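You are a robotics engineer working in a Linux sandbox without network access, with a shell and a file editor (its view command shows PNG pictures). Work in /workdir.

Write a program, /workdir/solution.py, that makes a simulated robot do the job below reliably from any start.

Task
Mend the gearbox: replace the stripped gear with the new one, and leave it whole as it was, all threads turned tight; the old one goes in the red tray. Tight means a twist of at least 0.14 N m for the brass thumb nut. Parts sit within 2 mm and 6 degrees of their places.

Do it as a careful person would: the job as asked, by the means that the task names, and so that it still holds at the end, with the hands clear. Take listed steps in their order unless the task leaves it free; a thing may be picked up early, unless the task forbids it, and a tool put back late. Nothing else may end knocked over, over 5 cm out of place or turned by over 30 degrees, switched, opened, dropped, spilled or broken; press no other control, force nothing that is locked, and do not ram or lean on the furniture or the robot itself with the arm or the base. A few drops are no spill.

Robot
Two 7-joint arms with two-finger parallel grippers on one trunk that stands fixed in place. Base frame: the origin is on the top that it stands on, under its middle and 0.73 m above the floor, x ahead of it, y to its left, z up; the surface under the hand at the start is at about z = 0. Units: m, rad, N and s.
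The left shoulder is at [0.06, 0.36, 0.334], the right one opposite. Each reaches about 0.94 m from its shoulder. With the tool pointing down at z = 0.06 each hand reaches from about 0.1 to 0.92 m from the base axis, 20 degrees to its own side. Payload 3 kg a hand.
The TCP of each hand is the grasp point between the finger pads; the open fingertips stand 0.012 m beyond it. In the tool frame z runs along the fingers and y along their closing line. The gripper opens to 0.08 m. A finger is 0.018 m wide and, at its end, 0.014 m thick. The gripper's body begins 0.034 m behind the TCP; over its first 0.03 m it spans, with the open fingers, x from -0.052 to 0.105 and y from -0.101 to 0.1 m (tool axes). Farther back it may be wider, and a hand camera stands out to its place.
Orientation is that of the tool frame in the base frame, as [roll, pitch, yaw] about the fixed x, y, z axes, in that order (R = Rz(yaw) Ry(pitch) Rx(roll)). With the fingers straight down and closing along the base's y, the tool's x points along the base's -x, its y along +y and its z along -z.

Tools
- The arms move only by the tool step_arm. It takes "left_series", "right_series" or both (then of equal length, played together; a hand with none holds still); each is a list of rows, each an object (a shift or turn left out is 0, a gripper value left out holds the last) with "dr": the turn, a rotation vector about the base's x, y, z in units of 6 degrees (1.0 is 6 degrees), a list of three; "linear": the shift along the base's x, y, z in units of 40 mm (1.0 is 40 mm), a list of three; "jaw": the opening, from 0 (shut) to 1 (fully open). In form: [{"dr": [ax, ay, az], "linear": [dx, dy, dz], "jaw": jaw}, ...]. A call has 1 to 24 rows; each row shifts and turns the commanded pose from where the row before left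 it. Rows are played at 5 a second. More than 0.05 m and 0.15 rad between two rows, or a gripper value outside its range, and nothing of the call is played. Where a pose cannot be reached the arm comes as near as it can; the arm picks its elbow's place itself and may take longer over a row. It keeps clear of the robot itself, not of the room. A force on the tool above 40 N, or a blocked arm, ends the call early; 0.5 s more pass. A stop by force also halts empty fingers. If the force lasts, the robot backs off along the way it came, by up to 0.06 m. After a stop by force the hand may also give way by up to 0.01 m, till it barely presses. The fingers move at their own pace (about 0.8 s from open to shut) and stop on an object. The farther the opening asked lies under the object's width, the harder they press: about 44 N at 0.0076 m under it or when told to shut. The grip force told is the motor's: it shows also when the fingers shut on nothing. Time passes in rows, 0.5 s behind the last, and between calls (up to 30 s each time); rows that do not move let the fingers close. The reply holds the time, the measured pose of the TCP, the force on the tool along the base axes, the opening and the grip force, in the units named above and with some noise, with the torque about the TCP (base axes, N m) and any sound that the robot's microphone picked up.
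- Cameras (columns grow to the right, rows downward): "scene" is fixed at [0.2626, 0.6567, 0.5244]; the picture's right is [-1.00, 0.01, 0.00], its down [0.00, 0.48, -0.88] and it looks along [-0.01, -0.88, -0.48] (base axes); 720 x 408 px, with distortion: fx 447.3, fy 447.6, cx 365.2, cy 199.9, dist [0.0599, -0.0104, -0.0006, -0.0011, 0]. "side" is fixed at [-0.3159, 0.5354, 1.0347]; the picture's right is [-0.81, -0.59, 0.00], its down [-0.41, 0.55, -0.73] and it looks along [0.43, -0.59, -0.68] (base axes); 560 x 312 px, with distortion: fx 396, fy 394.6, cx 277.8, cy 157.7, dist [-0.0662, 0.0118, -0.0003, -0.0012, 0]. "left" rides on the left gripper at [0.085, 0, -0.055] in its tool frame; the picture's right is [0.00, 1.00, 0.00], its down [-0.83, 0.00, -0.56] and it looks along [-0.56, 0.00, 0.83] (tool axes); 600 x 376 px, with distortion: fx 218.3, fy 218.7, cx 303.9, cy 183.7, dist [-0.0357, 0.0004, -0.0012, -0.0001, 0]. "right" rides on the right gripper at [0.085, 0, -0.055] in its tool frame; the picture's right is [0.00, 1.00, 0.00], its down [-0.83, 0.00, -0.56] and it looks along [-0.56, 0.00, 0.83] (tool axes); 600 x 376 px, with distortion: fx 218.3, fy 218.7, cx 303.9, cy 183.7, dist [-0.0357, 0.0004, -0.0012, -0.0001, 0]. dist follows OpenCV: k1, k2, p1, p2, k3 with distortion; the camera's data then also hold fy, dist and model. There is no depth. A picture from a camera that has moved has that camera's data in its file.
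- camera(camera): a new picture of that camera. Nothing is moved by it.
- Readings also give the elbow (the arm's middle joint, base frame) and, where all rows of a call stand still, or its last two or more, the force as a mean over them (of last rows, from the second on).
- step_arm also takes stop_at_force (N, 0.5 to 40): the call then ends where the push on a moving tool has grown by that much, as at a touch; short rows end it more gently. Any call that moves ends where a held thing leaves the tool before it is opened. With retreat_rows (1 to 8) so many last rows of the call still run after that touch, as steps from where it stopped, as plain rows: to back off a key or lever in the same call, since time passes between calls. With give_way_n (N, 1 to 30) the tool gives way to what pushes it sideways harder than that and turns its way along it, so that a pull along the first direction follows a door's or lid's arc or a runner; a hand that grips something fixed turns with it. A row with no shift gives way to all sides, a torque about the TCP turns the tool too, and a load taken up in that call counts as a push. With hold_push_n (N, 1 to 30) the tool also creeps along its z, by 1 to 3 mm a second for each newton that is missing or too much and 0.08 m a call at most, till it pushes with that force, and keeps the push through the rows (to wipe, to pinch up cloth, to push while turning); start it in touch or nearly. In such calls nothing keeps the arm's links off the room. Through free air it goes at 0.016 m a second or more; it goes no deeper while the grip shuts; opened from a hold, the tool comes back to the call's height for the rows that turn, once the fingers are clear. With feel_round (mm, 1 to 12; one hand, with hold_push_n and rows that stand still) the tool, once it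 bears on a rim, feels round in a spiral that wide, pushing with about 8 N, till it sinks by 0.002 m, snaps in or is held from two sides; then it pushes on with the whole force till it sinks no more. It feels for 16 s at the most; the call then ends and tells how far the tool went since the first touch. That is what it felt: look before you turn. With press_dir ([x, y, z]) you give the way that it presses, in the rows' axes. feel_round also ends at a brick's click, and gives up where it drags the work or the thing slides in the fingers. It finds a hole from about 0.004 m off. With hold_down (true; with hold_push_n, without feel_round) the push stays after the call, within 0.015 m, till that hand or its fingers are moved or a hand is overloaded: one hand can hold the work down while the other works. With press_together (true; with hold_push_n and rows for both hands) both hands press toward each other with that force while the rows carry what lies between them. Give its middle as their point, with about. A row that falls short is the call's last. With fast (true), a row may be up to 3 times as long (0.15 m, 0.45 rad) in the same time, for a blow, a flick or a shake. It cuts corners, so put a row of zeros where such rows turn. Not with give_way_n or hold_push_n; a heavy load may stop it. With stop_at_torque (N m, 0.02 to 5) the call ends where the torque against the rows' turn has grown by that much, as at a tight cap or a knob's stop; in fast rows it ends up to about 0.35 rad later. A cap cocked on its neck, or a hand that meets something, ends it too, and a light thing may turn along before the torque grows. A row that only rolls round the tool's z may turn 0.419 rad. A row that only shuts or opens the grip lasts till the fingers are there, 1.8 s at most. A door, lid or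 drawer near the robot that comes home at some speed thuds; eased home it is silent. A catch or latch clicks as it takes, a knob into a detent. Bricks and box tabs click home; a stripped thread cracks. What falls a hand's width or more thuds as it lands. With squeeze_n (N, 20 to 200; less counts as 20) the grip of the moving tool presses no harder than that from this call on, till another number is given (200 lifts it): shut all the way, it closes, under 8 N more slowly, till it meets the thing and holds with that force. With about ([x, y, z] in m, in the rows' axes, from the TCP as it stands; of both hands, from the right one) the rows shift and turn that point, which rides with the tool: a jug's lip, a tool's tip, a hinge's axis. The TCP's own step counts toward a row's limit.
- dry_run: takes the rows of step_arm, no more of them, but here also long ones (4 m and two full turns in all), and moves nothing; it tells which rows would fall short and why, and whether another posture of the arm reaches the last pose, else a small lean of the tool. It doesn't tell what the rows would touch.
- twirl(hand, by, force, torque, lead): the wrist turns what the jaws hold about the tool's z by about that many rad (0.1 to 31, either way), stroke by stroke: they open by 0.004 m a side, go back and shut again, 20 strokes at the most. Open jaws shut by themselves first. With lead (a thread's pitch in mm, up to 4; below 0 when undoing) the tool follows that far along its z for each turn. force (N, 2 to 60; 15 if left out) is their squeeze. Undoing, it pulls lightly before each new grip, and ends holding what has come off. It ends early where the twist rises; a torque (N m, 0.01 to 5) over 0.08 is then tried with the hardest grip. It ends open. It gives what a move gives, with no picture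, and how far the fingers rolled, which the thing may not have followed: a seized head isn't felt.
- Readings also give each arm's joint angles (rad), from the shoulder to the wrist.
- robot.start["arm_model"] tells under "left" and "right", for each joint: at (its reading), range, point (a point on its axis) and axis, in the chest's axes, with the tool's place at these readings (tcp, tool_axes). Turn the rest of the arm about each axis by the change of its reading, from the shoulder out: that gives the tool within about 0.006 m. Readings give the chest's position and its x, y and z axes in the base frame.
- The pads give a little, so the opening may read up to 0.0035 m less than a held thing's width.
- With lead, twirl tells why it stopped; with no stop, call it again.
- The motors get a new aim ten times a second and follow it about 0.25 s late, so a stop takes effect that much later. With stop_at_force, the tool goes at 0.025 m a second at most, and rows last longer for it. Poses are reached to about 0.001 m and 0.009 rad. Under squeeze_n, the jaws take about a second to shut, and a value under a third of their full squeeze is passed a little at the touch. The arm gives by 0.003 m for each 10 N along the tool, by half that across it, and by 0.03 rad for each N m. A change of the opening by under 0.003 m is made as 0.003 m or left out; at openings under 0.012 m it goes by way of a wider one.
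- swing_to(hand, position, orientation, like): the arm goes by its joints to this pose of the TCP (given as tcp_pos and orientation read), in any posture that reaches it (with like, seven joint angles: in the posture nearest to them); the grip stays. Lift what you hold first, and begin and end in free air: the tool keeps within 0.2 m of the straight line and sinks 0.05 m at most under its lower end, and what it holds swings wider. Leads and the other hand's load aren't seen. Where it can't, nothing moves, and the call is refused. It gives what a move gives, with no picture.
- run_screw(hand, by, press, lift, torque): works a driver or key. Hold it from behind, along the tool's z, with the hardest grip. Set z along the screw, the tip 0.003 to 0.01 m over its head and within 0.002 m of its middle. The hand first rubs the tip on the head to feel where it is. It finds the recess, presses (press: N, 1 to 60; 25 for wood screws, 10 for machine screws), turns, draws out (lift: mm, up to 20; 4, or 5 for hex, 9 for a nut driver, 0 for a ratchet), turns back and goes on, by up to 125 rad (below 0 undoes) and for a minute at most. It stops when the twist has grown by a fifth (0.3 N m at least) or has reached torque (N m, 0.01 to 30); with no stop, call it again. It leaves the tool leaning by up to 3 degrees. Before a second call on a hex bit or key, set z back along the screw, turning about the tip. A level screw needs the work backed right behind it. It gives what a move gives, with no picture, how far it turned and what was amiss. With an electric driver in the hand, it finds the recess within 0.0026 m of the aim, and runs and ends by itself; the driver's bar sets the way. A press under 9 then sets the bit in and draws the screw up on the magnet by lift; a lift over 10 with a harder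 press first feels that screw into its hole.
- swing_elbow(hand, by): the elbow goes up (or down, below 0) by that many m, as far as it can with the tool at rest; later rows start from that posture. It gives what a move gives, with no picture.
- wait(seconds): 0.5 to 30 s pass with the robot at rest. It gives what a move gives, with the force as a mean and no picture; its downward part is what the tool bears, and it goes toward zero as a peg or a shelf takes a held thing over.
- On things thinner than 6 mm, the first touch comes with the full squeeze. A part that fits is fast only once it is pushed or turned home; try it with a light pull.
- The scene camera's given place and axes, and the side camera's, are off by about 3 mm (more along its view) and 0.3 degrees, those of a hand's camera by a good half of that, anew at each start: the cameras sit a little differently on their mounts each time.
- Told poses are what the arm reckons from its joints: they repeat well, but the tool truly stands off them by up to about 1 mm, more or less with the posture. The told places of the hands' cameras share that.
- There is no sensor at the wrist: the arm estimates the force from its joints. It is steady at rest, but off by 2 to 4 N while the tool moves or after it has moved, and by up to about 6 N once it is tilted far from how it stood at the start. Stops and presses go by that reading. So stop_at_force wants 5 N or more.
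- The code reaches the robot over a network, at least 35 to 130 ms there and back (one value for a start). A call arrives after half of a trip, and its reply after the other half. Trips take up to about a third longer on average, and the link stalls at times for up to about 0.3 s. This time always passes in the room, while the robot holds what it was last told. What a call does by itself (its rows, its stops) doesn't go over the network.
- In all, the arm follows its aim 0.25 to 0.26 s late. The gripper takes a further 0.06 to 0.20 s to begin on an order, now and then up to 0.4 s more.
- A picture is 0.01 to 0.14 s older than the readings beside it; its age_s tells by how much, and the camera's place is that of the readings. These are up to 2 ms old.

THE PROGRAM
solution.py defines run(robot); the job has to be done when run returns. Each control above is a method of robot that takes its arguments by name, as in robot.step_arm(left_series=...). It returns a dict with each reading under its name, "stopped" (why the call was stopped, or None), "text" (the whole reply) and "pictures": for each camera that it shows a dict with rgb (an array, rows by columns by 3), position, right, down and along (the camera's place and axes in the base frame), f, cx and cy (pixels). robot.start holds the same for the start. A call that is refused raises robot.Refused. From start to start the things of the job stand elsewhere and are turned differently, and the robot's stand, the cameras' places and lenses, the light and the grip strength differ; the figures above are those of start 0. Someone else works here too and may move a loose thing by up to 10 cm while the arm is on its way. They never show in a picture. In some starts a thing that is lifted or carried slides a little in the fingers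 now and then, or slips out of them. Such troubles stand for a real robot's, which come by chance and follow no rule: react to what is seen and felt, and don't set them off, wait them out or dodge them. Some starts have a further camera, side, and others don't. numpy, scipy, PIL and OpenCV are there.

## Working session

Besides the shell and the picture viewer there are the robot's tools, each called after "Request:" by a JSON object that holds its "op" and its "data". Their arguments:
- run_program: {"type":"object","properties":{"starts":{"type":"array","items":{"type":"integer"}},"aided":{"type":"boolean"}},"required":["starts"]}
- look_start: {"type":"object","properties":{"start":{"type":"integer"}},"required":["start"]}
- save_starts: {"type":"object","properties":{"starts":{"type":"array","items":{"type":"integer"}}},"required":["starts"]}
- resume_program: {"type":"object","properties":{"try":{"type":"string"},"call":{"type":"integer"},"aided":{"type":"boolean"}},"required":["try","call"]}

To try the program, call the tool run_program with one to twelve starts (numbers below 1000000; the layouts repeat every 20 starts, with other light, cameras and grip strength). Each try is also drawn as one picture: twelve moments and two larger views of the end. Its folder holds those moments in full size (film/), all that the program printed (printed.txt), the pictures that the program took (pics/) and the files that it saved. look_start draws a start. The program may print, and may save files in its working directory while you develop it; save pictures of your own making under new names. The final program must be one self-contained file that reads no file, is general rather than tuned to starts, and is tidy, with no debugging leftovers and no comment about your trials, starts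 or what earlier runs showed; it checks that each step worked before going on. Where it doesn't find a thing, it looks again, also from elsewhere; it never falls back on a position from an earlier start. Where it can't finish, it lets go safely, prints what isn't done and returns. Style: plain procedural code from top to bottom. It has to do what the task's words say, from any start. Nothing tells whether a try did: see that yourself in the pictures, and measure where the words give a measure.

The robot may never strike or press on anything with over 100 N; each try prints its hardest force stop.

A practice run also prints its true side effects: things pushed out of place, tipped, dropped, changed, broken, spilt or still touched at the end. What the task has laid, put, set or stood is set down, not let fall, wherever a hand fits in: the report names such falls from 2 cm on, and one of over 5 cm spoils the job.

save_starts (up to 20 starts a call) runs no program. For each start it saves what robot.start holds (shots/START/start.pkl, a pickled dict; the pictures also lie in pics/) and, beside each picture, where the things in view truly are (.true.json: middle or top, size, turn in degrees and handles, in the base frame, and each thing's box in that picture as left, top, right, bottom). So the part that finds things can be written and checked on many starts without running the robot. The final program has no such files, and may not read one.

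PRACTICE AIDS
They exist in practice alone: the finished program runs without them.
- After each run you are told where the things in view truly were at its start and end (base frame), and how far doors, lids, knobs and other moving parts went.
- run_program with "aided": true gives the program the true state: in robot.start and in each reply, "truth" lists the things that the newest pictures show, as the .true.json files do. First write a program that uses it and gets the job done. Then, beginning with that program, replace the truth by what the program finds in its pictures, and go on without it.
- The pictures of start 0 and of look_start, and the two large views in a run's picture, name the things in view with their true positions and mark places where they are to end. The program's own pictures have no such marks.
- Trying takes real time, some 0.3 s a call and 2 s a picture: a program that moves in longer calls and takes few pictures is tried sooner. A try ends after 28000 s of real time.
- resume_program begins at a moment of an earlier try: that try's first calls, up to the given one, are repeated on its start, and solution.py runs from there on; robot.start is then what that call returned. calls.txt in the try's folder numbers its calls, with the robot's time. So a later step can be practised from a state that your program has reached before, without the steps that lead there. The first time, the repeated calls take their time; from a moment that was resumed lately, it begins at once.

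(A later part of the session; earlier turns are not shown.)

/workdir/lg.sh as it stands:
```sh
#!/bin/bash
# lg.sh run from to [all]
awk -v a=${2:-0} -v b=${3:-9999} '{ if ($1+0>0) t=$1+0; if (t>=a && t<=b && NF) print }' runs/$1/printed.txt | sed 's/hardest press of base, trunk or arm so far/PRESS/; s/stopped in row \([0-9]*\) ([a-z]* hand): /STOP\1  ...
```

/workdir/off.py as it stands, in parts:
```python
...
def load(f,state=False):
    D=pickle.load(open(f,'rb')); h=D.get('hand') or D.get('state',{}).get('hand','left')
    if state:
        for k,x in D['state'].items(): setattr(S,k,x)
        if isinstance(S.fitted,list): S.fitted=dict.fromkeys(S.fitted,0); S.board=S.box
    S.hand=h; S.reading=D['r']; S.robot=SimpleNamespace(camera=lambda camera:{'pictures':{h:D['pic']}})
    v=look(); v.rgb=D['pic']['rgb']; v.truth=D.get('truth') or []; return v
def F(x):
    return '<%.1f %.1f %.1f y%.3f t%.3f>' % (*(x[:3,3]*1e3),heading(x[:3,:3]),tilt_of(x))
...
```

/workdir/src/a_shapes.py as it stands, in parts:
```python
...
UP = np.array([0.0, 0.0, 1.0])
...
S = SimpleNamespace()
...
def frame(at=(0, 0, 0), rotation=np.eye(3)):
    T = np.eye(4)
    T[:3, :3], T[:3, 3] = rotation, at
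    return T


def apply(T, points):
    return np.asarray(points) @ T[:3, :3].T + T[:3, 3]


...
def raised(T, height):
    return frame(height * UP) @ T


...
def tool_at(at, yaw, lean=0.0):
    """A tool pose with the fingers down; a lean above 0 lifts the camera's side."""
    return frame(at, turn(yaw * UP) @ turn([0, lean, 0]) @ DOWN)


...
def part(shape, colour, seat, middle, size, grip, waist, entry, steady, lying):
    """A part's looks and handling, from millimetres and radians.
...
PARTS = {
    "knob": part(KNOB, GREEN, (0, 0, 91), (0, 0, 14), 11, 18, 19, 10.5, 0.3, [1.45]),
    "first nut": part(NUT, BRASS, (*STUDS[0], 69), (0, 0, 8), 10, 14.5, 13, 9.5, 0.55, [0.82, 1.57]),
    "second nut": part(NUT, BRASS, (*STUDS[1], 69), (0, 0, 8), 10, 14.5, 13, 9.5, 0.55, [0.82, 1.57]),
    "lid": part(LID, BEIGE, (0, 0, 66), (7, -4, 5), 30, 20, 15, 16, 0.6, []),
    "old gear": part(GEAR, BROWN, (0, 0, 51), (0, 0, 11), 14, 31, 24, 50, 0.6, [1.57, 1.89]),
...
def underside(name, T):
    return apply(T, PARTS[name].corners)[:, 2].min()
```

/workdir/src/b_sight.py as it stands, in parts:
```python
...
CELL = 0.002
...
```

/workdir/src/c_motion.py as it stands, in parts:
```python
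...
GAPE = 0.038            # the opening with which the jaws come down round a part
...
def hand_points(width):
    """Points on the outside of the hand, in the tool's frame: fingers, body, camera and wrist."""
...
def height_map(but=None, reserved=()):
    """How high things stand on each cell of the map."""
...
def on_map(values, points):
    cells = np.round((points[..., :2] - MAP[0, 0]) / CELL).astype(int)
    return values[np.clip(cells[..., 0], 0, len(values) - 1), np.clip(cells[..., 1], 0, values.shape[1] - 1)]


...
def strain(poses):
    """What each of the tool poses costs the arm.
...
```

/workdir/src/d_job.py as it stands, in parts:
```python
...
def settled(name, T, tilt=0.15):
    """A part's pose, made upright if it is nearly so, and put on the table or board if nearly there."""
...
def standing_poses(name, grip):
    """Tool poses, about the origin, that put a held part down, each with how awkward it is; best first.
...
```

```bash
cd /workdir && sed -n 1,390p src/d_job.py
```

```text
# ---------------------------------------------------------------- looking for things

SURVEYS = ((0.36, -0.10), (0.36, -0.24), (0.36, 0.08), (0.28, -0.10))


def survey(x, y):
    """Two pictures of the table from high above."""
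    views = []
    for dy in (0.06, -0.04):
        travel(tool_at([x, y + dy, 0.30], 0, 0.45))
        views.append(look())
    return views


def find_gearbox():
    """Searches the table for the gearbox. Returns the pictures that show it."""
    for x, y in SURVEYS:
        views = survey(x, y)
        for _, T in find_pattern(views, BLUE, 0.016, plate_pattern):
            T, quality = locate(views, gearbox(), T, [0.01, 0.01, 0, 0, 0, 0.1], in_hand(views[0]),
                                reaches=(8, 6, 4, 3, 2))
            if quality > 0.5:
                S.box = T
                return views
    raise Setback("the gearbox was not found")


def calibrate(views=()):
    """Looks at the gearbox from all sides, which also tells how the camera sits on the hand."""
    at, views = S.box[:3, 3] + 0.15 * UP, list(views)
    for offset in (2.2, 0.7, -0.8, -2.3):
        travel(tool_at(at, middle_yaw(at) + offset))
        views.append(look())
    T, quality = locate(views, gearbox(), S.box, [0.005, 0.005, 0.0005, 0, 0, 0.03],
                        reaches=(8, 6, 4, 3, 2, 2, 2), calibrate=True)
    if quality < 0.45:
        S.mount[S.hand] = np.zeros(6)
        find_gearbox()
        raise Setback("the gearbox is not where it was seen")
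    S.box = T
    S.calibrated.add(S.hand)


def check_gearbox():
    """Measures the gearbox anew from where the hand is. Returns the picture."""
    view = look()
    T, quality = locate([view], gearbox(), S.box, [0.003, 0.003, 0, 0, 0, 0.03], in_hand(view))
    if quality < 0.4:
        find_gearbox()
        raise Setback("the gearbox is not where it was seen")
    S.box = T
    return view


def hand_for(at, hand):
    """The hand asked for or, if a place is too near its shoulder, the other one."""
    return hand if reach_to(at, hand) > NEAR else max(SIDE, key=lambda each: reach_to(at, each))


def work_with(hand, width=GAPE):
    """Makes this hand the working one, with its camera known and its jaws open."""
    if hand != S.hand:
        rest()
        S.hand = hand
    if hand not in S.calibrated:
        calibrate()
    if abs(opening() - width) > 0.002:
        set_jaws(width)


def see_tray(views):
    """Returns whether the pictures show the red tray, and notes its place."""
    score, T = find_pattern(views, RED, 0.022, tray_pattern)[0]
    S.tray = T if score > 0.45 else None
    return S.tray is not None


def find_tray():
    if not any(see_tray(survey(x, y)) for x, y in ((0.36, S.box[1, 3] + 0.15), *SURVEYS)):
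        raise Setback("the red tray was not found")


def close_views(at):
    """Two close pictures of a place, from different sides and, if it can be, past the gearbox."""
    ways = np.array([(offset, lean, height, aside) for offset in np.linspace(-2.4, 2.4, 13)
                     for lean in (0, -0.3, 0.4) for height in (0.085, 0.125, 0.165) for aside in (0, 0.045)])
    options = np.array([tool_at([*(at[:2] + aside * unit(CENTRE - at[:2])), height], middle_yaw(at) + offset, lean)
                        for offset, lean, height, aside in ways])
    room = roominess(height_map() + 0.035, options)
    costs = np.where(room > 1, abs(ways - (1, 0, 0, 0)) @ (0.1, 3, 20, 25), np.inf)
    cameras, views = (options @ [0.085, 0, -0.055, 1])[:, :3], []
    for point in at + np.column_stack([ring(0.012, 4), np.zeros(4)]):
        costs = costs + 2 * np.any([hides(body, S.box @ T, cameras, point)
                                    for shape, T in gearbox() for body in shape], 0)
    for _ in range(2):
        k = first_in_reach(options, costs)
        if k is None:
            raise Setback("there is no way to look at the place")
        travel(options[k])
        views.append(look())
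        costs = costs + 5 * np.maximum(0, 1.6 - abs(wrap(ways[:, 0] - ways[k, 0])))
    return views


def settled(name, T, tilt=0.15):
    """A part's pose, made upright if it is nearly so, and put on the table or board if nearly there."""
    if tilt_of(T) < tilt:
        T = frame(T[:3, 3], turn(heading(T[:3, :3]) * UP))
    for level in (S.box[2, 3], S.box[2, 3] + BOARD):
        if abs(underside(name, T) - level) < 0.003:
            return raised(T, level - underside(name, T))
    return T


def inspect(name, at):
    """Looks closely for a part about a place. Returns whether it is there, and notes how it lies."""
    if not S.held:
        work_with(hand_for(at, S.hand), 0.08)
    try:
        views = close_views(at)
    except Setback:
        return False
    for T, merit in sightings(views, name, at):
        if merit > 1.3:
            if height_on_pin(name, T) is None:
                S.loose[name] = settled(name, T)
            else:
                S.fitted[name] = max(0, height_on_pin(name, T))
            return True
    return False


def search(name, views=()):
    """Looks for a part that is not accounted for: where it last was, then all over the table."""
    if name in S.last and inspect(name, S.last.pop(name)):
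        return
    for place in [None] * bool(views) + list(SURVEYS):
        if not S.held:
            work_with("left", 0.08)
        views = survey(*place) if place else views
        for T, merit in sightings(views, name):
            if merit > 1.0 and inspect(name, apply(T, PARTS[name].middle)):
                return
    raise Setback(f"the {name} was not found")


def lose(name):
    """Forgets where a part is, but for a hint where to look first."""
    S.last[name] = (S.loose.pop(name) if name in S.loose else seat_of(name))[:3, 3]
    S.fitted.pop(name, None)


def still_there(name, view):
    """Measures a loose part anew. Returns whether it is where it was last seen."""
    T, quality = locate_part([view], name, S.loose[name], [0.003, 0.003, 0.0004, 0, 0, 0.05])
    if quality > 0.35 and quality + coverage([view], name, T) > 0.65:
        S.loose[name] = T
        return True
    lose(name)
    return False


def shows(view, name):
    """Whether most of a loose part should show in a view."""
    part, T = PARTS[name], S.loose[name]
    points, _ = outline(view, [(part.shape, T)], surroundings(name) + in_hand(view))
    return len(points) > 50 and in_picture(view, project(view, apply(T, part.corners))).all()


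def check_seated(name, view, height=0.0):
    """Looks whether a part that has just been let go sits on its pin, at this height above its seat."""
    seat, corners = raised(seat_of(name), height), PARTS[name].corners
    for again in (False, True):
        views = close_views(apply(seat, corners[:, 2].max() * UP)) if again else [view]
        T, quality = locate_part(views, name, seat, [0.0007, 0.0007, 0.003, 0.04, 0.04, 0.01])
        miss = np.abs(apply(T, corners) - apply(seat, corners))[:, 2].max()
        if quality > 0.35 and miss < (0.0022 if name == "knob" else 0.0015):
            S.fitted[name] = height
            return
    lose(name)
    raise Setback(f"the {name} does not sit in its place")


# ---------------------------------------------------------------- taking and setting down

WORK_YAW = -np.pi / 3       # of the hand over the spindle, in the gearbox's frame
LEANS = (-0.45, -0.3, 0, 0.3, 0.55, 0.75)       # of the hand, when it is down at the table


def close_on(name, T, squeeze=200):
    """Shuts the jaws on the part that stands at T."""
    set_jaws(0, squeeze_n=squeeze)
    if not 0.01 < opening() < GAPE - 0.004:
        set_jaws(GAPE)
        glide(raised(S.aim[S.hand], 0.04), 0.01)
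        lose(name)
        raise Setback(f"the jaws did not get hold of the {name}")
    S.grip = np.linalg.inv(measured()) @ T
    S.grip[1, 3] = 0


def now_holding(name):
    S.held = name
    S.loose.pop(name, None)
    S.fitted.pop(name, None)


def let_go():
    """Opens the jaws round what they hold, without a push, and rises from it."""
    S.held = None
    glide(measured())
    set_jaws(GAPE)
    glide(raised(S.aim[S.hand], 0.035), 0.02)


def come_down(goal, name):
    """Lowers the open jaws round a part."""
    travel(raised(goal, 0.035))
    if glide(goal, 0.005, stop_at_force=12):
        glide(raised(S.aim[S.hand], 0.04), 0.01)
        lose(name)
        raise Setback(f"the hand met something on its way to the {name}")
    settle(goal)


def standing_poses(name, grip):
    """Tool poses, about the origin, that put a held part down, each with how awkward it is; best first.

    The part is stood up if the hand can lean far enough for that, and else laid on its side.
    """
    part, outside, ways = PARTS[name], hand_points(GAPE), []
    slant = np.arctan2(grip[0, 2], -grip[2, 2])
    for lean in [np.clip(slant, -0.6, 0.9), *np.arange(-0.6, 0.91, 0.05)]:
        tool = tool_at([0, 0, 0], 0, lean)
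        tilt, lowest = tilt_of(tool @ grip), underside(name, tool @ grip)
        if apply(tool, outside)[:, 2].min() > lowest + 0.001:
            upright = tilt + 1.2 * max(0, abs(lean) - 0.6)
            awkward = upright if tilt < part.steady else 1.5 + abs(tilt - 1.5) + 0.1 * abs(lean)
            ways.append((frame(-np.r_[(tool @ grip)[:2, 3], lowest]) @ tool, awkward))
    return sorted(ways, key=lambda way: way[1])


def grasps(name):
    """Ways to take a loose part: pairs of a tool pose and a cost.

    A square grip is best. Next come those in which the hand can stand the part up, and last those
    in which it can only carry it to a place with more room.
    """
    part, T = PARTS[name], S.loose[name]
    axis, middle = T[:3, 2], middle_yaw(T[:3, 3])
    corners, outside = apply(T, part.corners), hand_points(GAPE)
    lying = np.hypot(*axis[:2]) > 0.2
    along = np.arctan2(axis[1], axis[0]) - middle if lying else 0
    for yaw in middle + wrap(along + np.arange(32) * np.pi / 16):
        cost = 0.3 * abs(wrap(yaw - heading(T[:3, :3]) - WORK_YAW) if name in ("lid", "knob") else yaw - middle)
        closing = np.array([-np.sin(yaw), np.cos(yaw), 0])
        square = np.arctan2(axis[:2] @ [np.cos(yaw), np.sin(yaw)], axis[2])
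        waist = part.waist if axis[2] > -0.5 else part.corners[:, 2].max() - part.waist
        leans, centre = LEANS, apply(T, waist * UP)
        if abs(axis @ closing) > 0.15:
            span = (corners - centre) @ closing
            leans = LEANS[1:4] if name != "lid" and np.ptp(span) < GAPE - 0.006 else ()
            centre = centre + closing * (span.min() + span.max()) / 2
            cost += 2 + abs(np.sin(2 * (yaw - middle - along)))
        elif LEANS[0] < square < LEANS[-1]:
            yield tool_at(apply(T, part.grip * UP), yaw, square), cost
        for lean in leans:
            tool = tool_at(centre, yaw, lean) @ frame(-0.005 * UP)
            lift = max(0, underside(name, T) + 0.0015 - apply(tool, outside)[:, 2].min())
            tool = raised(tool, lift)
            for _, awkward in standing_poses(name, np.linalg.inv(tool) @ T)[:1] if lift < 0.0065 else ():
                yield tool, cost + 3 + 0.5 * abs(lean) + 5 * awkward


def choose_grasp(name, hand):
    """The tool pose with which to take a loose part; by the hand asked for if it can, else the other."""
    first = hand_for(S.loose[name][:3, 3], hand)
    for hand in sorted(SIDE, key=lambda each: each != first):
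        work_with(hand)
        options, costs = map(np.array, zip(*grasps(name)))
        room = roominess(height_map(name), options)
        k = first_in_reach(options, np.where(room > 0, costs - 0.6 * room, np.inf))
        if k is not None:
            return options[k]
    lose(name)
    raise Setback(f"neither hand can get at the {name}")


def pick(name, hand):
    """Takes a loose part."""
    goal = choose_grasp(name, hand)
    grasp = np.linalg.inv(S.loose[name]) @ goal
    travel(raised(goal, 0.06))
    if not still_there(name, look()):
        raise Setback(f"the {name} is not where it was seen")
    come_down(S.loose[name] @ grasp, name)
    T = S.loose[name]
    if not still_there(name, look()):
        glide(raised(S.aim[S.hand], 0.04), 0.01)
        raise Setback(f"the {name} is not between the jaws")
    if np.linalg.norm((S.loose[name] - T)[:3, 3]) > 0.003:
        shift([*(S.loose[name] - T)[:2, 3], 0])
        T = S.loose[name]
    close_on(name, T)
    now_holding(name)
    glide(raised(S.aim[S.hand], 0.02), 0.01)


def held_squarely(view, leeway=0.0025):
    """Measures the held part anew. Returns whether it sits straight, and slid no more than the leeway.

    Any part may slide down between the pads, and the knob may also cock on its rounded head.
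    """
    name, before = S.held, S.grip
    waist = apply(before, PARTS[name].waist * UP)
    changes = [frame(slide * UP) for slide in (0, 0.004, 0.007)]
    changes += [frame(waist, turn([cock, 0, 0])) @ frame(-waist) for cock in (-0.18, 0.18) if name == "knob"]
    fits = []
    for change in changes:
        spread = [0.0004, 0.0005, 0.001] if change[2, 3] > 0.002 else [0.002, 0.0005, 0.0003]
        T, quality = locate_part([view], name, view.tool @ change @ before,
                                 [*spread, 0, 0.05, 0.03 * (name == "lid")], axes=view.tool[:3, :3])
        seen = np.linalg.inv(view.tool) @ T
        doubt = 0.08 * bool(fits) + 40 * abs((seen - before)[0] @ [*PARTS[name].middle, 1])
        fits.append((seen, quality + 2 * coverage([view], name, T) - doubt, quality))
    seen, _, quality = best_first(fits)[0]
    *aside, down, _ = (seen - before) @ [*PARTS[name].middle, 1]
    if quality < 0.35:
        return False
    if np.hypot(*aside) > 0.0025 or down > leeway or tilt_of(frame(rotation=DOWN) @ seen) > 0.09:
        S.grip = seen
        return False
    S.grip = frame(before[:3, 3] + down * (down > 0.002) * UP, (seen if name == "lid" else before)[:3, :3])
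    return True


def regrip_costs(name, places, heights):
    """For a part laid down at each of the places: what it then costs to take it so as to stand it up."""
    part, T, costs = PARTS[name], places[0], []
    at, head = np.r_[apply(T, part.waist * UP)[:2], BOARD + part.size + 0.008], np.arctan2(T[1, 2], T[0, 2])
    for yaw, lean in ((head + np.pi, LEANS[0]), (head, LEANS[-1])):
        poses = places @ np.linalg.inv(T) @ tool_at(at, yaw, lean)
        costs.append(np.where(roominess(heights, poses) > 1, strain(poses), np.inf))
    return np.minimum(5 * np.min(costs, 0), 10)


def spot_options(name, grip, pose, reserved):
    """Tool poses that would put a part, held with this grip and pose, on the board; and their costs.

    A part that is held at a slant goes well away from the gearbox, to leave room for a better grip.
    """
    laid = tilt_of(pose @ grip) > PARTS[name].steady
    heights = height_map(reserved=[] if laid else reserved)
    gaps = distance_transform_edt(heights < S.board[2, 3] + BOARD + 0.001) * CELL
    options, costs = [], []
    for x in np.arange(-0.065, 0.09, 0.015):
        for y in np.arange(-0.315, -0.09, 0.015):
            spot = apply(S.board, [x, y, BOARD])
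            if on_map(gaps, spot) < 0.028:
                continue
            cost = 20 * np.hypot(x, y + 0.22) if grip[2, 2] > -0.99 else 5 * np.hypot(x, y)
            cost += 40 * max(0, (NEAR + 0.03 if name == "old gear" else 0.23) - reach_to(spot, "right"))
            for offset in np.linspace(-2.5, 2.5, 19):
                options.append(frame(spot, turn((middle_yaw(spot) + offset) * UP)) @ pose)
                costs.append(cost + 0.15 * abs(offset))
    if not options:
        raise Setback(f"there is no room to set the {name} down")
    options = np.array(options)
    places = options @ grip
    if laid:
        costs = costs + regrip_costs(name, places, heights)
    footprints = apply_each(places, PARTS[name].corners[::2])
    gap = on_map(gaps, footprints).min(1)
    on_board = within(apply(np.linalg.inv(S.board), footprints)[..., :2], -84, 104, -330, 0).all(1)
    room = roominess(heights, options) * on_board * (gap > 0.018)
    costs = costs - 0.5 * room + (room == 1) + 100 * np.maximum(0, 0.04 - gap)
    return options, np.where(room > 0, costs, np.inf)


def choose_spot():
    """The tool pose at which the held part would stand free on the board, leaving room for the lid."""
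    reserved = []
    if "lid" in S.fitted and "new gear" not in S.fitted:
        grip = np.linalg.inv(tool_at(PARTS["lid"].grip * UP, WORK_YAW))
        options, costs = spot_options("lid", grip, standing_poses("lid", grip)[0][0], [])
        reserved = [(LID, options[costs.argmin()] @ grip)]
    for pose, _ in standing_poses(S.held, S.grip)[::3]:
        options, costs = spot_options(S.held, S.grip, pose, reserved)
        k = first_in_reach(options, costs)
        if k is not None:
```

```bash
cd /workdir && sed -n 390,760p src/d_job.py; cat /tmp/g2.py
```

```text
        if k is not None:
            return options[k]
    raise Setback(f"there is no way to set the {S.held} down")


def stand(goal):
    """Lowers the held part until it stands, about at the goal, and lets it go."""
    name = S.held
    travel(raised(goal, 0.02))
    for _ in range(3):
        if not glide(raised(goal, -0.014), 0.003, stop_at_force=6) or measured()[2, 3] < goal[2, 3] + 0.002:
            break
    T = frame(measured()[:3, 3], goal[:3, :3]) @ S.grip
    S.loose[name] = settled(name, raised(T, goal[2, 3] - measured()[2, 3]), PARTS[name].steady + 0.05)
    let_go()
    if tilt_of(S.loose[name]) > PARTS[name].steady:
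        lose(name)
    if name not in S.loose or not still_there(name, look()):
        search(name)


def set_down():
    """Stands the held part on a free spot of the board."""
    for _ in range(4):
        goal, grip = choose_spot(), S.grip
        travel(raised(goal, 0.07))
        view = look()
        held_squarely(view)
        near = [other for other, T in S.loose.items() if np.linalg.norm((T - goal)[:2, 3]) < 0.13]
        gone = [other for other in near if shows(view, other) and not still_there(other, view)]
        for other in gone:
            search(other)
        if not gone and grip[:3, 2] @ S.grip[:3, 2] > 0.99:
            return stand(raised(goal, underside(S.held, goal @ grip) - underside(S.held, goal @ S.grip)))
    raise Setback(f"no spot for the {S.held} stayed free")


# ---------------------------------------------------------------- the gearbox's parts

STROKE = np.radians(270)    # a whole number of the nut's eight sides, so that each grip is like the last
THREAD = 0.006              # how far a nut runs down its stud
FEED = 0.001 * STROKE / (2 * np.pi)
TIGHT = 0.14                # N m


def work_pose(name, height=0.0, turned=0.0):
    """The tool pose that grips a part on its pin; for a nut, at the start of a stroke that tightens."""
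    at = apply(seat_of(name), max(PARTS[name].grip + height, 0.0165) * UP)
    if "nut" in name:
        return tool_at(at, middle_yaw(at) + STROKE / 2 - turned)
    return tool_at(at, heading(S.box[:3, :3]) + WORK_YAW + np.pi * (S.hand == "right"))


def roll_rows(angle, step=0.415):
    """Rows that turn a nut and follow its thread."""
    count = int(abs(angle) / step) + 1
    return [row(FEED * angle / STROKE / count * UP, angle / count * UP)] * count


def swing_jaws(goal):
    """Opens the jaws round a nut and brings them to the start of a stroke."""
    play([jaw_row(0.031)] + rows_between(S.aim[S.hand], frame(S.aim[S.hand][:3, 3], goal[:3, :3])))
    settle(goal)


def unscrew(name):
    """Turns a nut until it can be lifted, and ends holding it."""
    for _ in range(15):
        close_on(name, raised(seat_of(name), S.fitted[name]))
        play(roll_rows(STROKE))
        S.fitted[name] = min(THREAD, S.fitted[name] + FEED)
        if S.fitted[name] > 0.9 * THREAD:
            before = measured()[2, 3]
            shift(0.003 * UP)
            if measured()[2, 3] > before + 0.0018:
                return
            shift(-0.003 * UP)
        swing_jaws(work_pose(name, S.fitted[name], STROKE))
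    glide(raised(S.aim[S.hand], 0.04), 0.01)
    raise Setback(f"the {name} does not come off")


def take_off(name, hand):
    """Takes a part off the gearbox, and ends holding it."""
    work_with(hand)
    travel(work_pose(name, 0.05, STROKE))
    check_gearbox()
    come_down(work_pose(name, S.fitted[name], STROKE), name)
    if "nut" in name:
        unscrew(name)
    else:
        close_on(name, raised(seat_of(name), S.fitted[name]))
    now_holding(name)
    for _ in range(9 if name == "knob" else 0):
        before = measured()[2, 3]
        shift(0.0015 * UP)
        if measured()[2, 3] > before + 0.0012:
            break
    clear = work_pose(name, PARTS[name].entry + 0.008)[2, 3]
    if glide(raised(S.aim[S.hand], clear - S.aim[S.hand][2, 3]), 0.004):
        let_go()
        lose(name)
        raise Setback(f"the {name} is stuck")


def take(name, hand):
    """Takes a part from wherever it is."""
    if name not in S.fitted and name not in S.loose:
        search(name)
    (take_off if name in S.fitted else pick)(name, hand)


def hold(name, hand, squarely=True):
    """Gets a part into a hand, setting it down and taking it anew as often as needed."""
    for _ in range(5):
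        if S.held == name and S.hand == hand and (held_squarely(look()) or not squarely):
            return
        if S.held:
            set_down()
        take(name, hand)
    raise Setback(f"the {name} could not be taken squarely")


def line_up(goal):
    """Comes down the last millimetres to a pose, working off what is left of a miss to the side."""
    glide(raised(goal, 0.005), 0.01)
    trust_reading()
    for _ in range(5):
        miss = goal[:2, 3] - measured()[:2, 3]
        shift([*(0.6 * miss * (np.abs(miss) > 0.00025)), -0.001])


def sink(goal, entry, lead):
    """Lowers the held part until the hand lags its aim by the lead. Returns its height over the goal."""
    while True:
        height = measured()[2, 3] - goal[2, 3]
        lag = measured()[2, 3] - S.aim[S.hand][2, 3]
        if lag > lead or height < -0.005:
            return height
        if shift((-0.004 if 0.007 < height < entry - 0.005 and lag < 0.001 else -0.0012) * UP):
            return height


def feel_for_pin():
    play([row()] * 3, hold_push_n=8, feel_round=5)
    S.aim[S.hand] = measured()


def work_in(name, goal, entry):
    """Lowers the held part over its pin. Returns whether it got to the goal.

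    If it bears on the pin's tip, the hand feels round. If it catches farther down, as a lid does on a
    stud or a gear on the worm, the hand turns it to and fro, a little wider each time.
    """
    line_up(raised(goal, entry + 0.0025))
    feels, turns = 2, [0, 1, -1, 2, -2, 3, -3]
    for attempt in range(12):
        height = sink(goal, entry, 0.0018 + 0.00015 * attempt)
        on_tip = height > entry - 0.003
        if height < (0.0025 if name == "knob" else 0.0008 if name == "lid" else 0.0012):
            return True
        if on_tip and feels:
            feels -= 1
            feel_for_pin()
        elif not on_tip and len(turns) > 1:
            angle = (turns[1] - turns.pop(0)) * (0.012 if name == "lid" else 0.08)
            play([row(rotation=angle / 6 * UP)] * 6)
        else:
            break
    return height < 0.0025 and not on_tip


def seated_pose(name):
    """The tool pose that puts the held part in its seat."""
    goal = seat_of(name) @ np.linalg.inv(S.grip)
    if name == "lid" or name == "knob" and abs(yaw_of(goal) - middle_yaw(goal[:3, 3])) < WRIST_RANGE:
        return goal
    rotation = work_pose(name)[:3, :3]
    return frame(seat_of(name)[:3, 3] - rotation @ S.grip[:3, 3], rotation)


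def thread_on(name):
    """Brings the held part down its pin: to its seat, or a nut to the start of its thread."""
    stop = THREAD if "nut" in name else 0
    entry = PARTS[name].entry - stop
    travel(raised(seated_pose(name), stop + entry + 0.012))
    if not held_squarely(check_gearbox(), 0.009):
        set_down()
        raise Setback(f"the {name} slid in the fingers")
    goal = raised(seated_pose(name), stop)
    if not work_in(name, goal, entry):
        glide(raised(S.aim[S.hand], goal[2, 3] + entry + 0.012 - S.aim[S.hand][2, 3]), 0.005)
        set_down()
        raise Setback(f"the {name} does not go on its pin")
    S.held, S.fitted[name] = None, stop


def press_knob():
    """Pushes the knob home in small steps, until it snaps."""
    for _ in range(12):
        if S.snapped or S.reading[S.hand + "_contact_force"][2] > 35 or shift(-0.0012 * UP):
            break
    if not S.snapped:
        let_go()
        raise Setback("the knob does not snap on")


def tighten():
    """Turns the gripped nut through a stroke, in small steps. Returns whether it went tight.

    A tight nut stays behind: the jaws ride up from its flats, and the wrist feels the twist.
    """
    narrowest, twists = opening(), []
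    for each in roll_rows(-STROKE, 0.15):
        play([each])
        narrowest = min(narrowest, opening())
        twists.append(twist())
        if opening() > narrowest + 0.00055:
            set_jaws(0.031)
            return max(twists[-4:]) - twist() > TIGHT
    return False


def screw_down(name):
    """Takes a nut that rests on the start of its thread, and turns it down until it is tight."""
    let_go()
    check_seated(name, check_gearbox(), THREAD)
    come_down(work_pose(name, THREAD), name)
    for stroke in range(15):
        run_down = S.fitted[name] < FEED / 2
        close_on(name, raised(seat_of(name), S.fitted[name]), 34 if run_down else 20)
        if not run_down:
            play([row(-0.0012 * UP)] * (stroke < 2) + roll_rows(-STROKE))
        elif tighten():
            return
        S.fitted[name] = max(0, S.fitted[name] - FEED)
        swing_jaws(work_pose(name, S.fitted[name]))
    let_go()
    lose(name)
    raise Setback(f"the {name} does not get tight")


# ---------------------------------------------------------------- the job

def get_bearings(name):
    """Finds the gearbox, the tray and the new gear."""
    views = find_gearbox()
    calibrate(views)
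    S.board, S.back = S.box, S.box[0, 3] + 0.118
    see_tray(views)
    search(name, views)


def lay_aside(name):
    """Takes a part off the gearbox and stands it on the board."""
    for _ in range(4):
        if S.held:
            set_down()
        if name in S.loose and tilt_of(S.loose[name]) < 0.12 and S.loose[name][2, 3] < BOARD + 0.003:
            return
        take(name, "left")
    raise Setback(f"the {name} does not stay standing")


def in_tray(name):
    if name not in S.loose or S.tray is None:
        return False
    return within(apply(np.linalg.inv(S.tray) @ S.loose[name], PARTS[name].middle)[:2], -50, 50, -42, 42)


def discard(name):
    """Stands a part in the red tray, which only the right hand can reach.

    If the part has fallen in, it is taken up and set down properly, provided the hand can get at it.
    """
    if S.tray is None:
        find_tray()
    if S.held != name and name not in S.fitted and name not in S.loose:
        search(name)
    fell_in = in_tray(name)
    try:
        hold(name, "right", squarely=False)
    except Setback:
        if fell_in and not S.held:
            return
        raise
    ways = np.array([(x, y, offset) for x in (-0.02, 0, 0.02) for y in (-0.018, -0.009, 0, 0.009, 0.018)
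                     for offset in np.linspace(-2.4, 2.4, 25)])
    tray, pose = S.tray, min((pose for pose, _ in standing_poses(name, S.grip)), key=lambda T: T[2, 2])
    options = np.array([frame(apply(tray, [x, y, 0.013]), turn((middle_yaw(tray[:3, 3]) + offset) * UP)) @ pose
                        for x, y, offset in ways])
    room = roominess(height_map(), options)
    k = first_in_reach(options, np.where(room > 0, abs(ways) @ (30, 30, 0.5) - room, np.inf))
    if k is None:
        set_down()
        raise Setback(f"the hand cannot get into the tray with the {name}")
    goal = options[k]
    travel(raised(goal, 0.12))
    if not see_tray([look()]) or np.linalg.norm((S.tray - tray)[:2, 3]) > 0.012:
        raise Setback("the red tray is not where it was seen")
    stand(goal)
    if not in_tray(name):
        raise Setback(f"the {name} is not in the tray")


def put_on(name):
    """Puts a part in its place on the gearbox."""
    hold(name, "left")
    S.snapped = False
    thread_on(name)
    if name == "knob":
        press_knob()
    if "nut" in name:
        screw_down(name)
    let_go()
    check_seated(name, look())


STEPS = (
    (get_bearings, "new gear", "find the gearbox and the new gear"),
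    (lay_aside, "knob", "pull the knob off"),
    (lay_aside, "first nut", "undo the first nut"),
    (lay_aside, "second nut", "undo the second nut"),
    (lay_aside, "lid", "lift the lid off"),
    (discard, "old gear", "put the old gear in the red tray"),
    (put_on, "new gear", "put the new gear in"),
    (put_on, "lid", "put the lid on"),
    (put_on, "first nut", "tighten the first nut"),
    (put_on, "second nut", "tighten the second nut"),
    (put_on, "knob", "press the knob on"),
)


def persist(step, *arguments):
    """Tries a step until it works out. Returns whether it did."""
    for _ in range(8):
        try:
            step(*arguments)
            return True
        except (Setback, S.robot.Refused) as reason:
            print(f"Setback: {reason}.")
    return False


def run(robot):
    S.robot, S.reading = robot, robot.start
    S.aim, S.mount, S.whites, S.calibrated = {}, {}, {}, set()
    S.box = S.tray = S.held = S.grip = None
    S.fitted = dict.fromkeys(["old gear", "lid", "first nut", "second nut", "knob"], 0)
    S.loose, S.last = {}, {}
    S.snapped = S.cramped = False
    for S.hand in SIDE:
        S.aim[S.hand], S.mount[S.hand], S.whites[S.hand] = measured(), np.zeros(6), []
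    persist(rest)
    S.hand = "left"
    for number, (step, name, _) in enumerate(STEPS):
        if not persist(step, name):
            print("Not done: " + "; ".join(words for _, _, words in STEPS[number:]) + ".")
            break
    else:
        print("The gearbox is mended, and the old gear is in the red tray.")
    persist(lambda: S.held and set_down())
    persist(rest)
exec(open('/workdir/off.py').read())
v=load('/workdir/runs/035_start46/v106.pkl',True); S.cramped=False
name="new gear"; T=settled(name,S.loose[name]); part=PARTS[name]; print(F(T), 'low', apply(T,part.corners)[:,2].min())
head=np.arctan2(T[1,2],T[0,2]); outside=hand_points(GAPE)
for waist in (0.016,0.02,0.024):
  for yaw,lean in ((head,0.75),(head,0.65),(head,0.55),(head+np.pi,-0.45),(head+np.pi,-0.3)):
    tool=tool_at(apply(T,waist*UP),yaw,lean)@frame(-0.005*UP)
    p=apply(tool,outside); lift=max(0,apply(T,part.corners)[:,2].min()+0.0015-p[:,2].min()); tool=raised(tool,lift)
    sp=standing_poses(name,np.linalg.inv(tool)@T)
    print(waist,lean,'lift %.1f'%(lift*1e3),outside[p[:,2].argmin()]*1e3,'awk %.2f lean %.2f'%(sp[0][1],np.arcsin(sp[0][0][2,0])),'room',roominess(height_map(name),tool[None]),'strain',strain(tool[None]))
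```

```bash
cd /workdir && cat > /tmp/g3.py <<'EOF'
exec(open('/workdir/off.py').read())
v=load('/workdir/runs/035_start46/v106.pkl',True); S.cramped=False
name="new gear"; T=settled(name,S.loose[name]); part=PARTS[name]; print(F(T), 'low', apply(T,part.corners)[:,2].min(), 'box',F(S.box),'board',F(S.board),'back',S.back, 'hand',S.hand)
print({k:F(t) for k,t in S.loose.items()})
head=np.arctan2(T[1,2],T[0,2]); outside=hand_points(GAPE); print('head',np.degrees(head))
H=height_map(name)
for waist in (0.024,):
  for yaw,lean in ((head,0.75),(head,0.55),(head+np.pi,-0.45),(head+np.pi,-0.3)):
    tool=tool_at(apply(T,waist*UP),yaw,lean)@frame(-0.005*UP)
    p=apply(tool,outside); lift=max(0,underside(name,T)+0.0015-p[:,2].min()); tool=raised(tool,lift); p=apply(tool,outside)
    margin=0.003
    disc = cv2.getStructuringElement(cv2.MORPH_ELLIPSE, (2 * round(margin / CELL) + 1,) * 2)
    leaflet = np.minimum((p[..., 0] + margin - S.back) / 0.73, 0.27)
    fl=on_map(cv2.dilate(H, disc), p)
    bad=p[:,2]<=np.maximum(fl,leaflet)+0.001
    sp=standing_poses(name,np.linalg.inv(tool)@T)
    print('lean',lean,'lift',round(lift*1e3,1),'n bad',bad.sum(),'awk',round(sp[0][1],2),'strain',strain(tool[None]))
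    for k in np.where(bad)[0][:6]: print('   ',(outside[k]*1e3).round(),(p[k]*1e3).round(1),round(fl[k]*1e3,1),round(leaflet[k]*1e3,1))
EOF
python3 /tmp/g3.py
```

```text
<253.6 -176.4 25.1 y0.490 t1.858> low 0.008674008679306264 box <253.9 47.2 -0.3 y0.002 t0.000> board <253.6 47.0 -0.3 y-0.000 t0.000> back 0.3716350040238053 hand left
{'first nut': '<337.6 -193.1 8.6 y0.355 t0.000>', 'knob': '<338.2 -74.4 8.6 y0.062 t0.000>', 'new gear': '<253.6 -176.4 24.2 y0.490 t1.858>'}
head 27.96067849488536
lean 0.75 lift 4.2 n bad 4 awk 0.56 strain [0.03]
    [-36. -46. -30.] [ 339.8 -182.5   23.5] 22.6 -39.5
    [-36. -57. -30.] [ 345.1 -192.6   23.5] 22.6 -32.2
    [-36. -69. -30.] [ 350.5 -202.7   23.5] 22.6 -24.8
    [ -65.  -65. -140.] [ 433.8 -154.4   84.3] 0.0 89.2
lean 0.55 lift 3.5 n bad 0 awk 1.53 strain [0.]
lean -0.45 lift 6.0 n bad 4 awk 0.86 strain [0.]
    [107.  11. -31.] [ 377.9 -122.5   10.2] 0.0 12.7
    [107.  21. -31.] [ 382.9 -131.9   10.2] 0.0 19.6
    [107.  32. -31.] [ 387.9 -141.3   10.2] 0.0 26.4
    [107.  45. -90.] [ 416.7 -140.8   63.3] 0.0 65.8
lean -0.3 lift 2.0 n bad 1 awk 1.51 strain [0.]
    [107.  32. -31.] [ 388.7 -140.9   23.1] 0.0 27.4
```

```bash
cd /workdir && cat brief.sh; echo; grep -n "" runs/035_start46/printed.txt | grep -E "Setback|stand|choose|TOSS|toss|inspect" | cut -c1-200 | sed -n 1,90p
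```

```text
#!/bin/bash
W=220 ./lg.sh $1 $2 $3 | grep -v "fit \|blobs\|inspect\|STOP\|set_down\|stand <\|still_there.*True\|=====\|sink\|work_in\| rest" | cut -c1-170

26:  21.5 . inspect new gear [298.7, -208.4, 17.9]
38:  49.0 . inspect -> True cpu 10.1
57:  75.2 . choose_spot -> <293.7 -103.1 26.5 y-0.500 t0.000v> cpu 1.2
67:  81.1 . stand <293.7 -103.1 26.5 y-0.500 t0.000v>
126: 179.3 . choose_spot -> <338.5 -148.1 23.8 y0.090 t0.004v> 
136: 183.7 . stand <338.5 -148.1 23.8 y0.090 t0.004v>
145: 191.4  ===== toss first nut#0
148: 191.4 . choose_grasp first nut left -> <339.9 -147.2 23.1 y-0.085 t0.000v> 
161: 210.8 TOSSED first nut lean 0.75 [ 0.272 -0.123  0.02 ]
163: 210.8 . inspect first nut [272.5, -122.6, 20.0]
170: 224.3 . inspect -> True cpu 2.0
173: 227.4 . choose_grasp first nut left -> <274.7 -158.8 26.7 y-1.572 t0.300v> 
187: 241.6 . choose_spot -> <206.0 -163.3 27.8 y0.134 t0.800v> cpu 2.3
193: 252.9 . stand <206.0 -163.3 28.5 y0.134 t0.800v>
205: 265.8 . choose_grasp first nut left -> <192.1 -164.9 25.6 y-3.004 t0.300v> 
219: 280.8 . choose_spot -> <238.8 -178.4 30.6 y-3.130 t0.250v> cpu 2.2
229: 288.4 . stand <238.8 -178.4 30.6 y-3.130 t0.250v>
239: 296.4 ... inspect first nut [248.0, -178.1, 19.3]
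251: 310.3 ... inspect -> True cpu 1.9
254: 313.3 . choose_grasp first nut left -> <252.9 -178.2 23.2 y-1.227 t0.000v> 
269: 326.4 . choose_spot -> <338.7 -148.1 23.5 y-0.188 t0.005v> 
279: 333.3 . stand <338.7 -148.1 23.5 y-0.188 t0.005v>
288: 341.1  ===== toss knob#0
291: 341.1 . choose_grasp knob left -> <293.3 -102.4 26.6 y-0.514 t0.000v> 
306: 360.9 TOSSED knob lean 0.75 [ 0.255 -0.156  0.02 ]
308: 360.9 . inspect knob [255.3, -155.6, 20.0]
316: 373.9 . inspect -> True cpu 2.3
319: 377.3 . choose_grasp knob left -> <282.3 -167.0 23.1 y-1.878 t0.000v> 
335: 392.3 . choose_spot -> <248.6 -163.3 23.8 y1.773 t0.000v> cpu 2.3
347: 402.8 . stand <248.6 -163.3 23.8 y1.773 t0.000v>
357: 410.7 ... inspect knob [248.6, -162.6, 17.0]
369: 426.9 ... inspect -> True cpu 1.3
372: 429.3 . choose_grasp knob left -> <243.3 -164.5 28.0 y0.210 t0.450v> 
389: 446.4 . choose_spot -> <322.3 -91.1 35.7 y-2.658 t0.750v> cpu 1.1
397: 455.5 . stand <322.3 -91.1 35.7 y-2.658 t0.750v>
408: 463.5 . choose_grasp knob left -> <324.6 -89.2 26.7 y-0.449 t0.000v> 
425: 479.3 . choose_spot -> <338.5 -73.0 26.7 y-0.118 t0.003v> cpu 1.0
435: 485.2 . stand <338.5 -73.0 26.7 y-0.118 t0.003v>
444: 493.0  ===== toss new gear#0
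447: 493.0 . choose_grasp new gear left -> <298.3 -208.3 40.0 y-2.155 t0.000v> 
459: 518.7 TOSSED new gear lean 0.75 [ 0.296 -0.168  0.02 ]
461: 518.7 . inspect new gear [296.2, -167.6, 20.0]
472: 531.6 . inspect -> True cpu 9.7
475: 542.6 . choose_grasp new gear left -> <261.0 -180.2 39.7 y-2.000 t0.000v> 
490: 558.0 . choose_spot -> <248.6 -223.0 40.3 y-2.043 t0.002v> cpu 1.1
496: 563.6 . stand <248.6 -223.0 40.3 y-2.043 t0.002v>
505: 571.4  ===== toss first nut#1
508: 571.4 . choose_grasp first nut left -> <338.6 -148.2 23.0 y-0.088 t0.000v> 
520: 595.1 TOSSED first nut lean 0.75 [ 0.181 -0.226  0.02 ]
522: 595.1 . inspect first nut [180.8, -225.6, 20.0]
531: 618.7 . inspect -> True cpu 2.0
534: 621.8 . choose_grasp first nut left -> <200.3 -185.6 26.6 y3.032 t0.000v> 
548: 637.7 . choose_spot -> <338.9 -193.1 26.6 y-3.001 t0.600v> cpu 1.0
556: 644.5 . stand <338.9 -193.1 26.5 y-3.001 t0.600v>
567: 652.4 . choose_grasp first nut left -> <339.6 -194.0 23.1 y-0.122 t0.000v> 
582: 669.2 . choose_spot -> <338.3 -193.1 23.6 y0.055 t0.002v> cpu 1.1
590: 674.9 . stand <338.3 -193.1 23.6 y0.055 t0.002v>
599: 682.8  ===== toss knob#1
602: 682.8 . choose_grasp knob left -> <339.2 -74.3 26.5 y-0.018 t0.000v> 
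617: 703.8 TOSSED knob lean 0.75 [ 0.309 -0.189  0.02 ]
619: 703.8 . inspect knob [308.6, -188.6, 20.0]
626: 716.4 . inspect -> True cpu 1.2
629: 718.7 . choose_grasp knob left -> <306.4 -186.7 26.7 y-0.166 t0.000v> 
646: 730.4 . choose_spot -> <339.0 -73.1 26.7 y-0.118 t0.000v> cpu 1.1
656: 736.5 . stand <339.0 -73.1 26.7 y-0.118 t0.000v>
665: 744.6  ===== toss new gear#1
668: 744.6 . choose_grasp new gear left -> <248.9 -222.0 39.8 y-2.042 t0.000v> 
680: 770.7 TOSSED new gear lean 0.75 [ 0.233 -0.144  0.02 ]
682: 770.7 . inspect new gear [233.1, -144.5, 20.0]
693: 784.6 . inspect -> True cpu 10.0
696: 795.7 . choose_grasp new gear left -> <188.0 -175.9 22.5 y-2.820 t0.000v> 
710: 814.5 . choose_spot -> <268.5 -167.6 29.5 y0.481 t0.350v> cpu 2.6
720: 827.4 . stand <268.5 -167.6 29.1 y0.481 t0.350v>
730: 835.2 ... inspect new gear [249.1, -177.9, 22.5]
749: 852.0 ... inspect -> True cpu 9.6
752: 862.7 . choose_grasp new gear left -> <274.0 -165.6 22.4 y-2.654 t0.000v> 
766: 878.0 . choose_spot -> <267.1 -165.9 28.4 y-2.575 t0.350v> cpu 2.5
776: 885.6 . stand <267.1 -165.9 28.3 y-2.575 t0.350v>
786: 893.6 ... inspect new gear [248.8, -178.1, 22.5]
802: 907.1 ... inspect -> True cpu 10.0
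805: 918.4 . choose_grasp new gear left -> <272.2 -163.1 22.6 y-2.580 t0.000v> 
819: 933.7 . choose_spot -> <267.5 -165.5 28.8 y-2.575 t0.350v> cpu 2.6
829: 941.2 . stand <267.5 -165.5 28.8 y-2.575 t0.350v>
840: 949.3 . choose_grasp new gear left -> <272.1 -162.7 28.7 y0.597 t0.550v> 
847:Setback: the new gear is not between the jaws.
849: 964.7 . inspect new gear [250.0, -177.2, 22.5]
860: 978.9 . inspect -> True cpu 9.9
863: 990.6 . choose_grasp new gear left -> <272.6 -162.3 22.3 y-2.589 t0.000v> 
877:1006.2 . choose_spot -> <266.3 -166.3 28.8 y-2.575 t0.350v> cpu 2.7
887:1013.8 . stand <266.3 -166.3 28.9 y-2.575 t0.350v>
```

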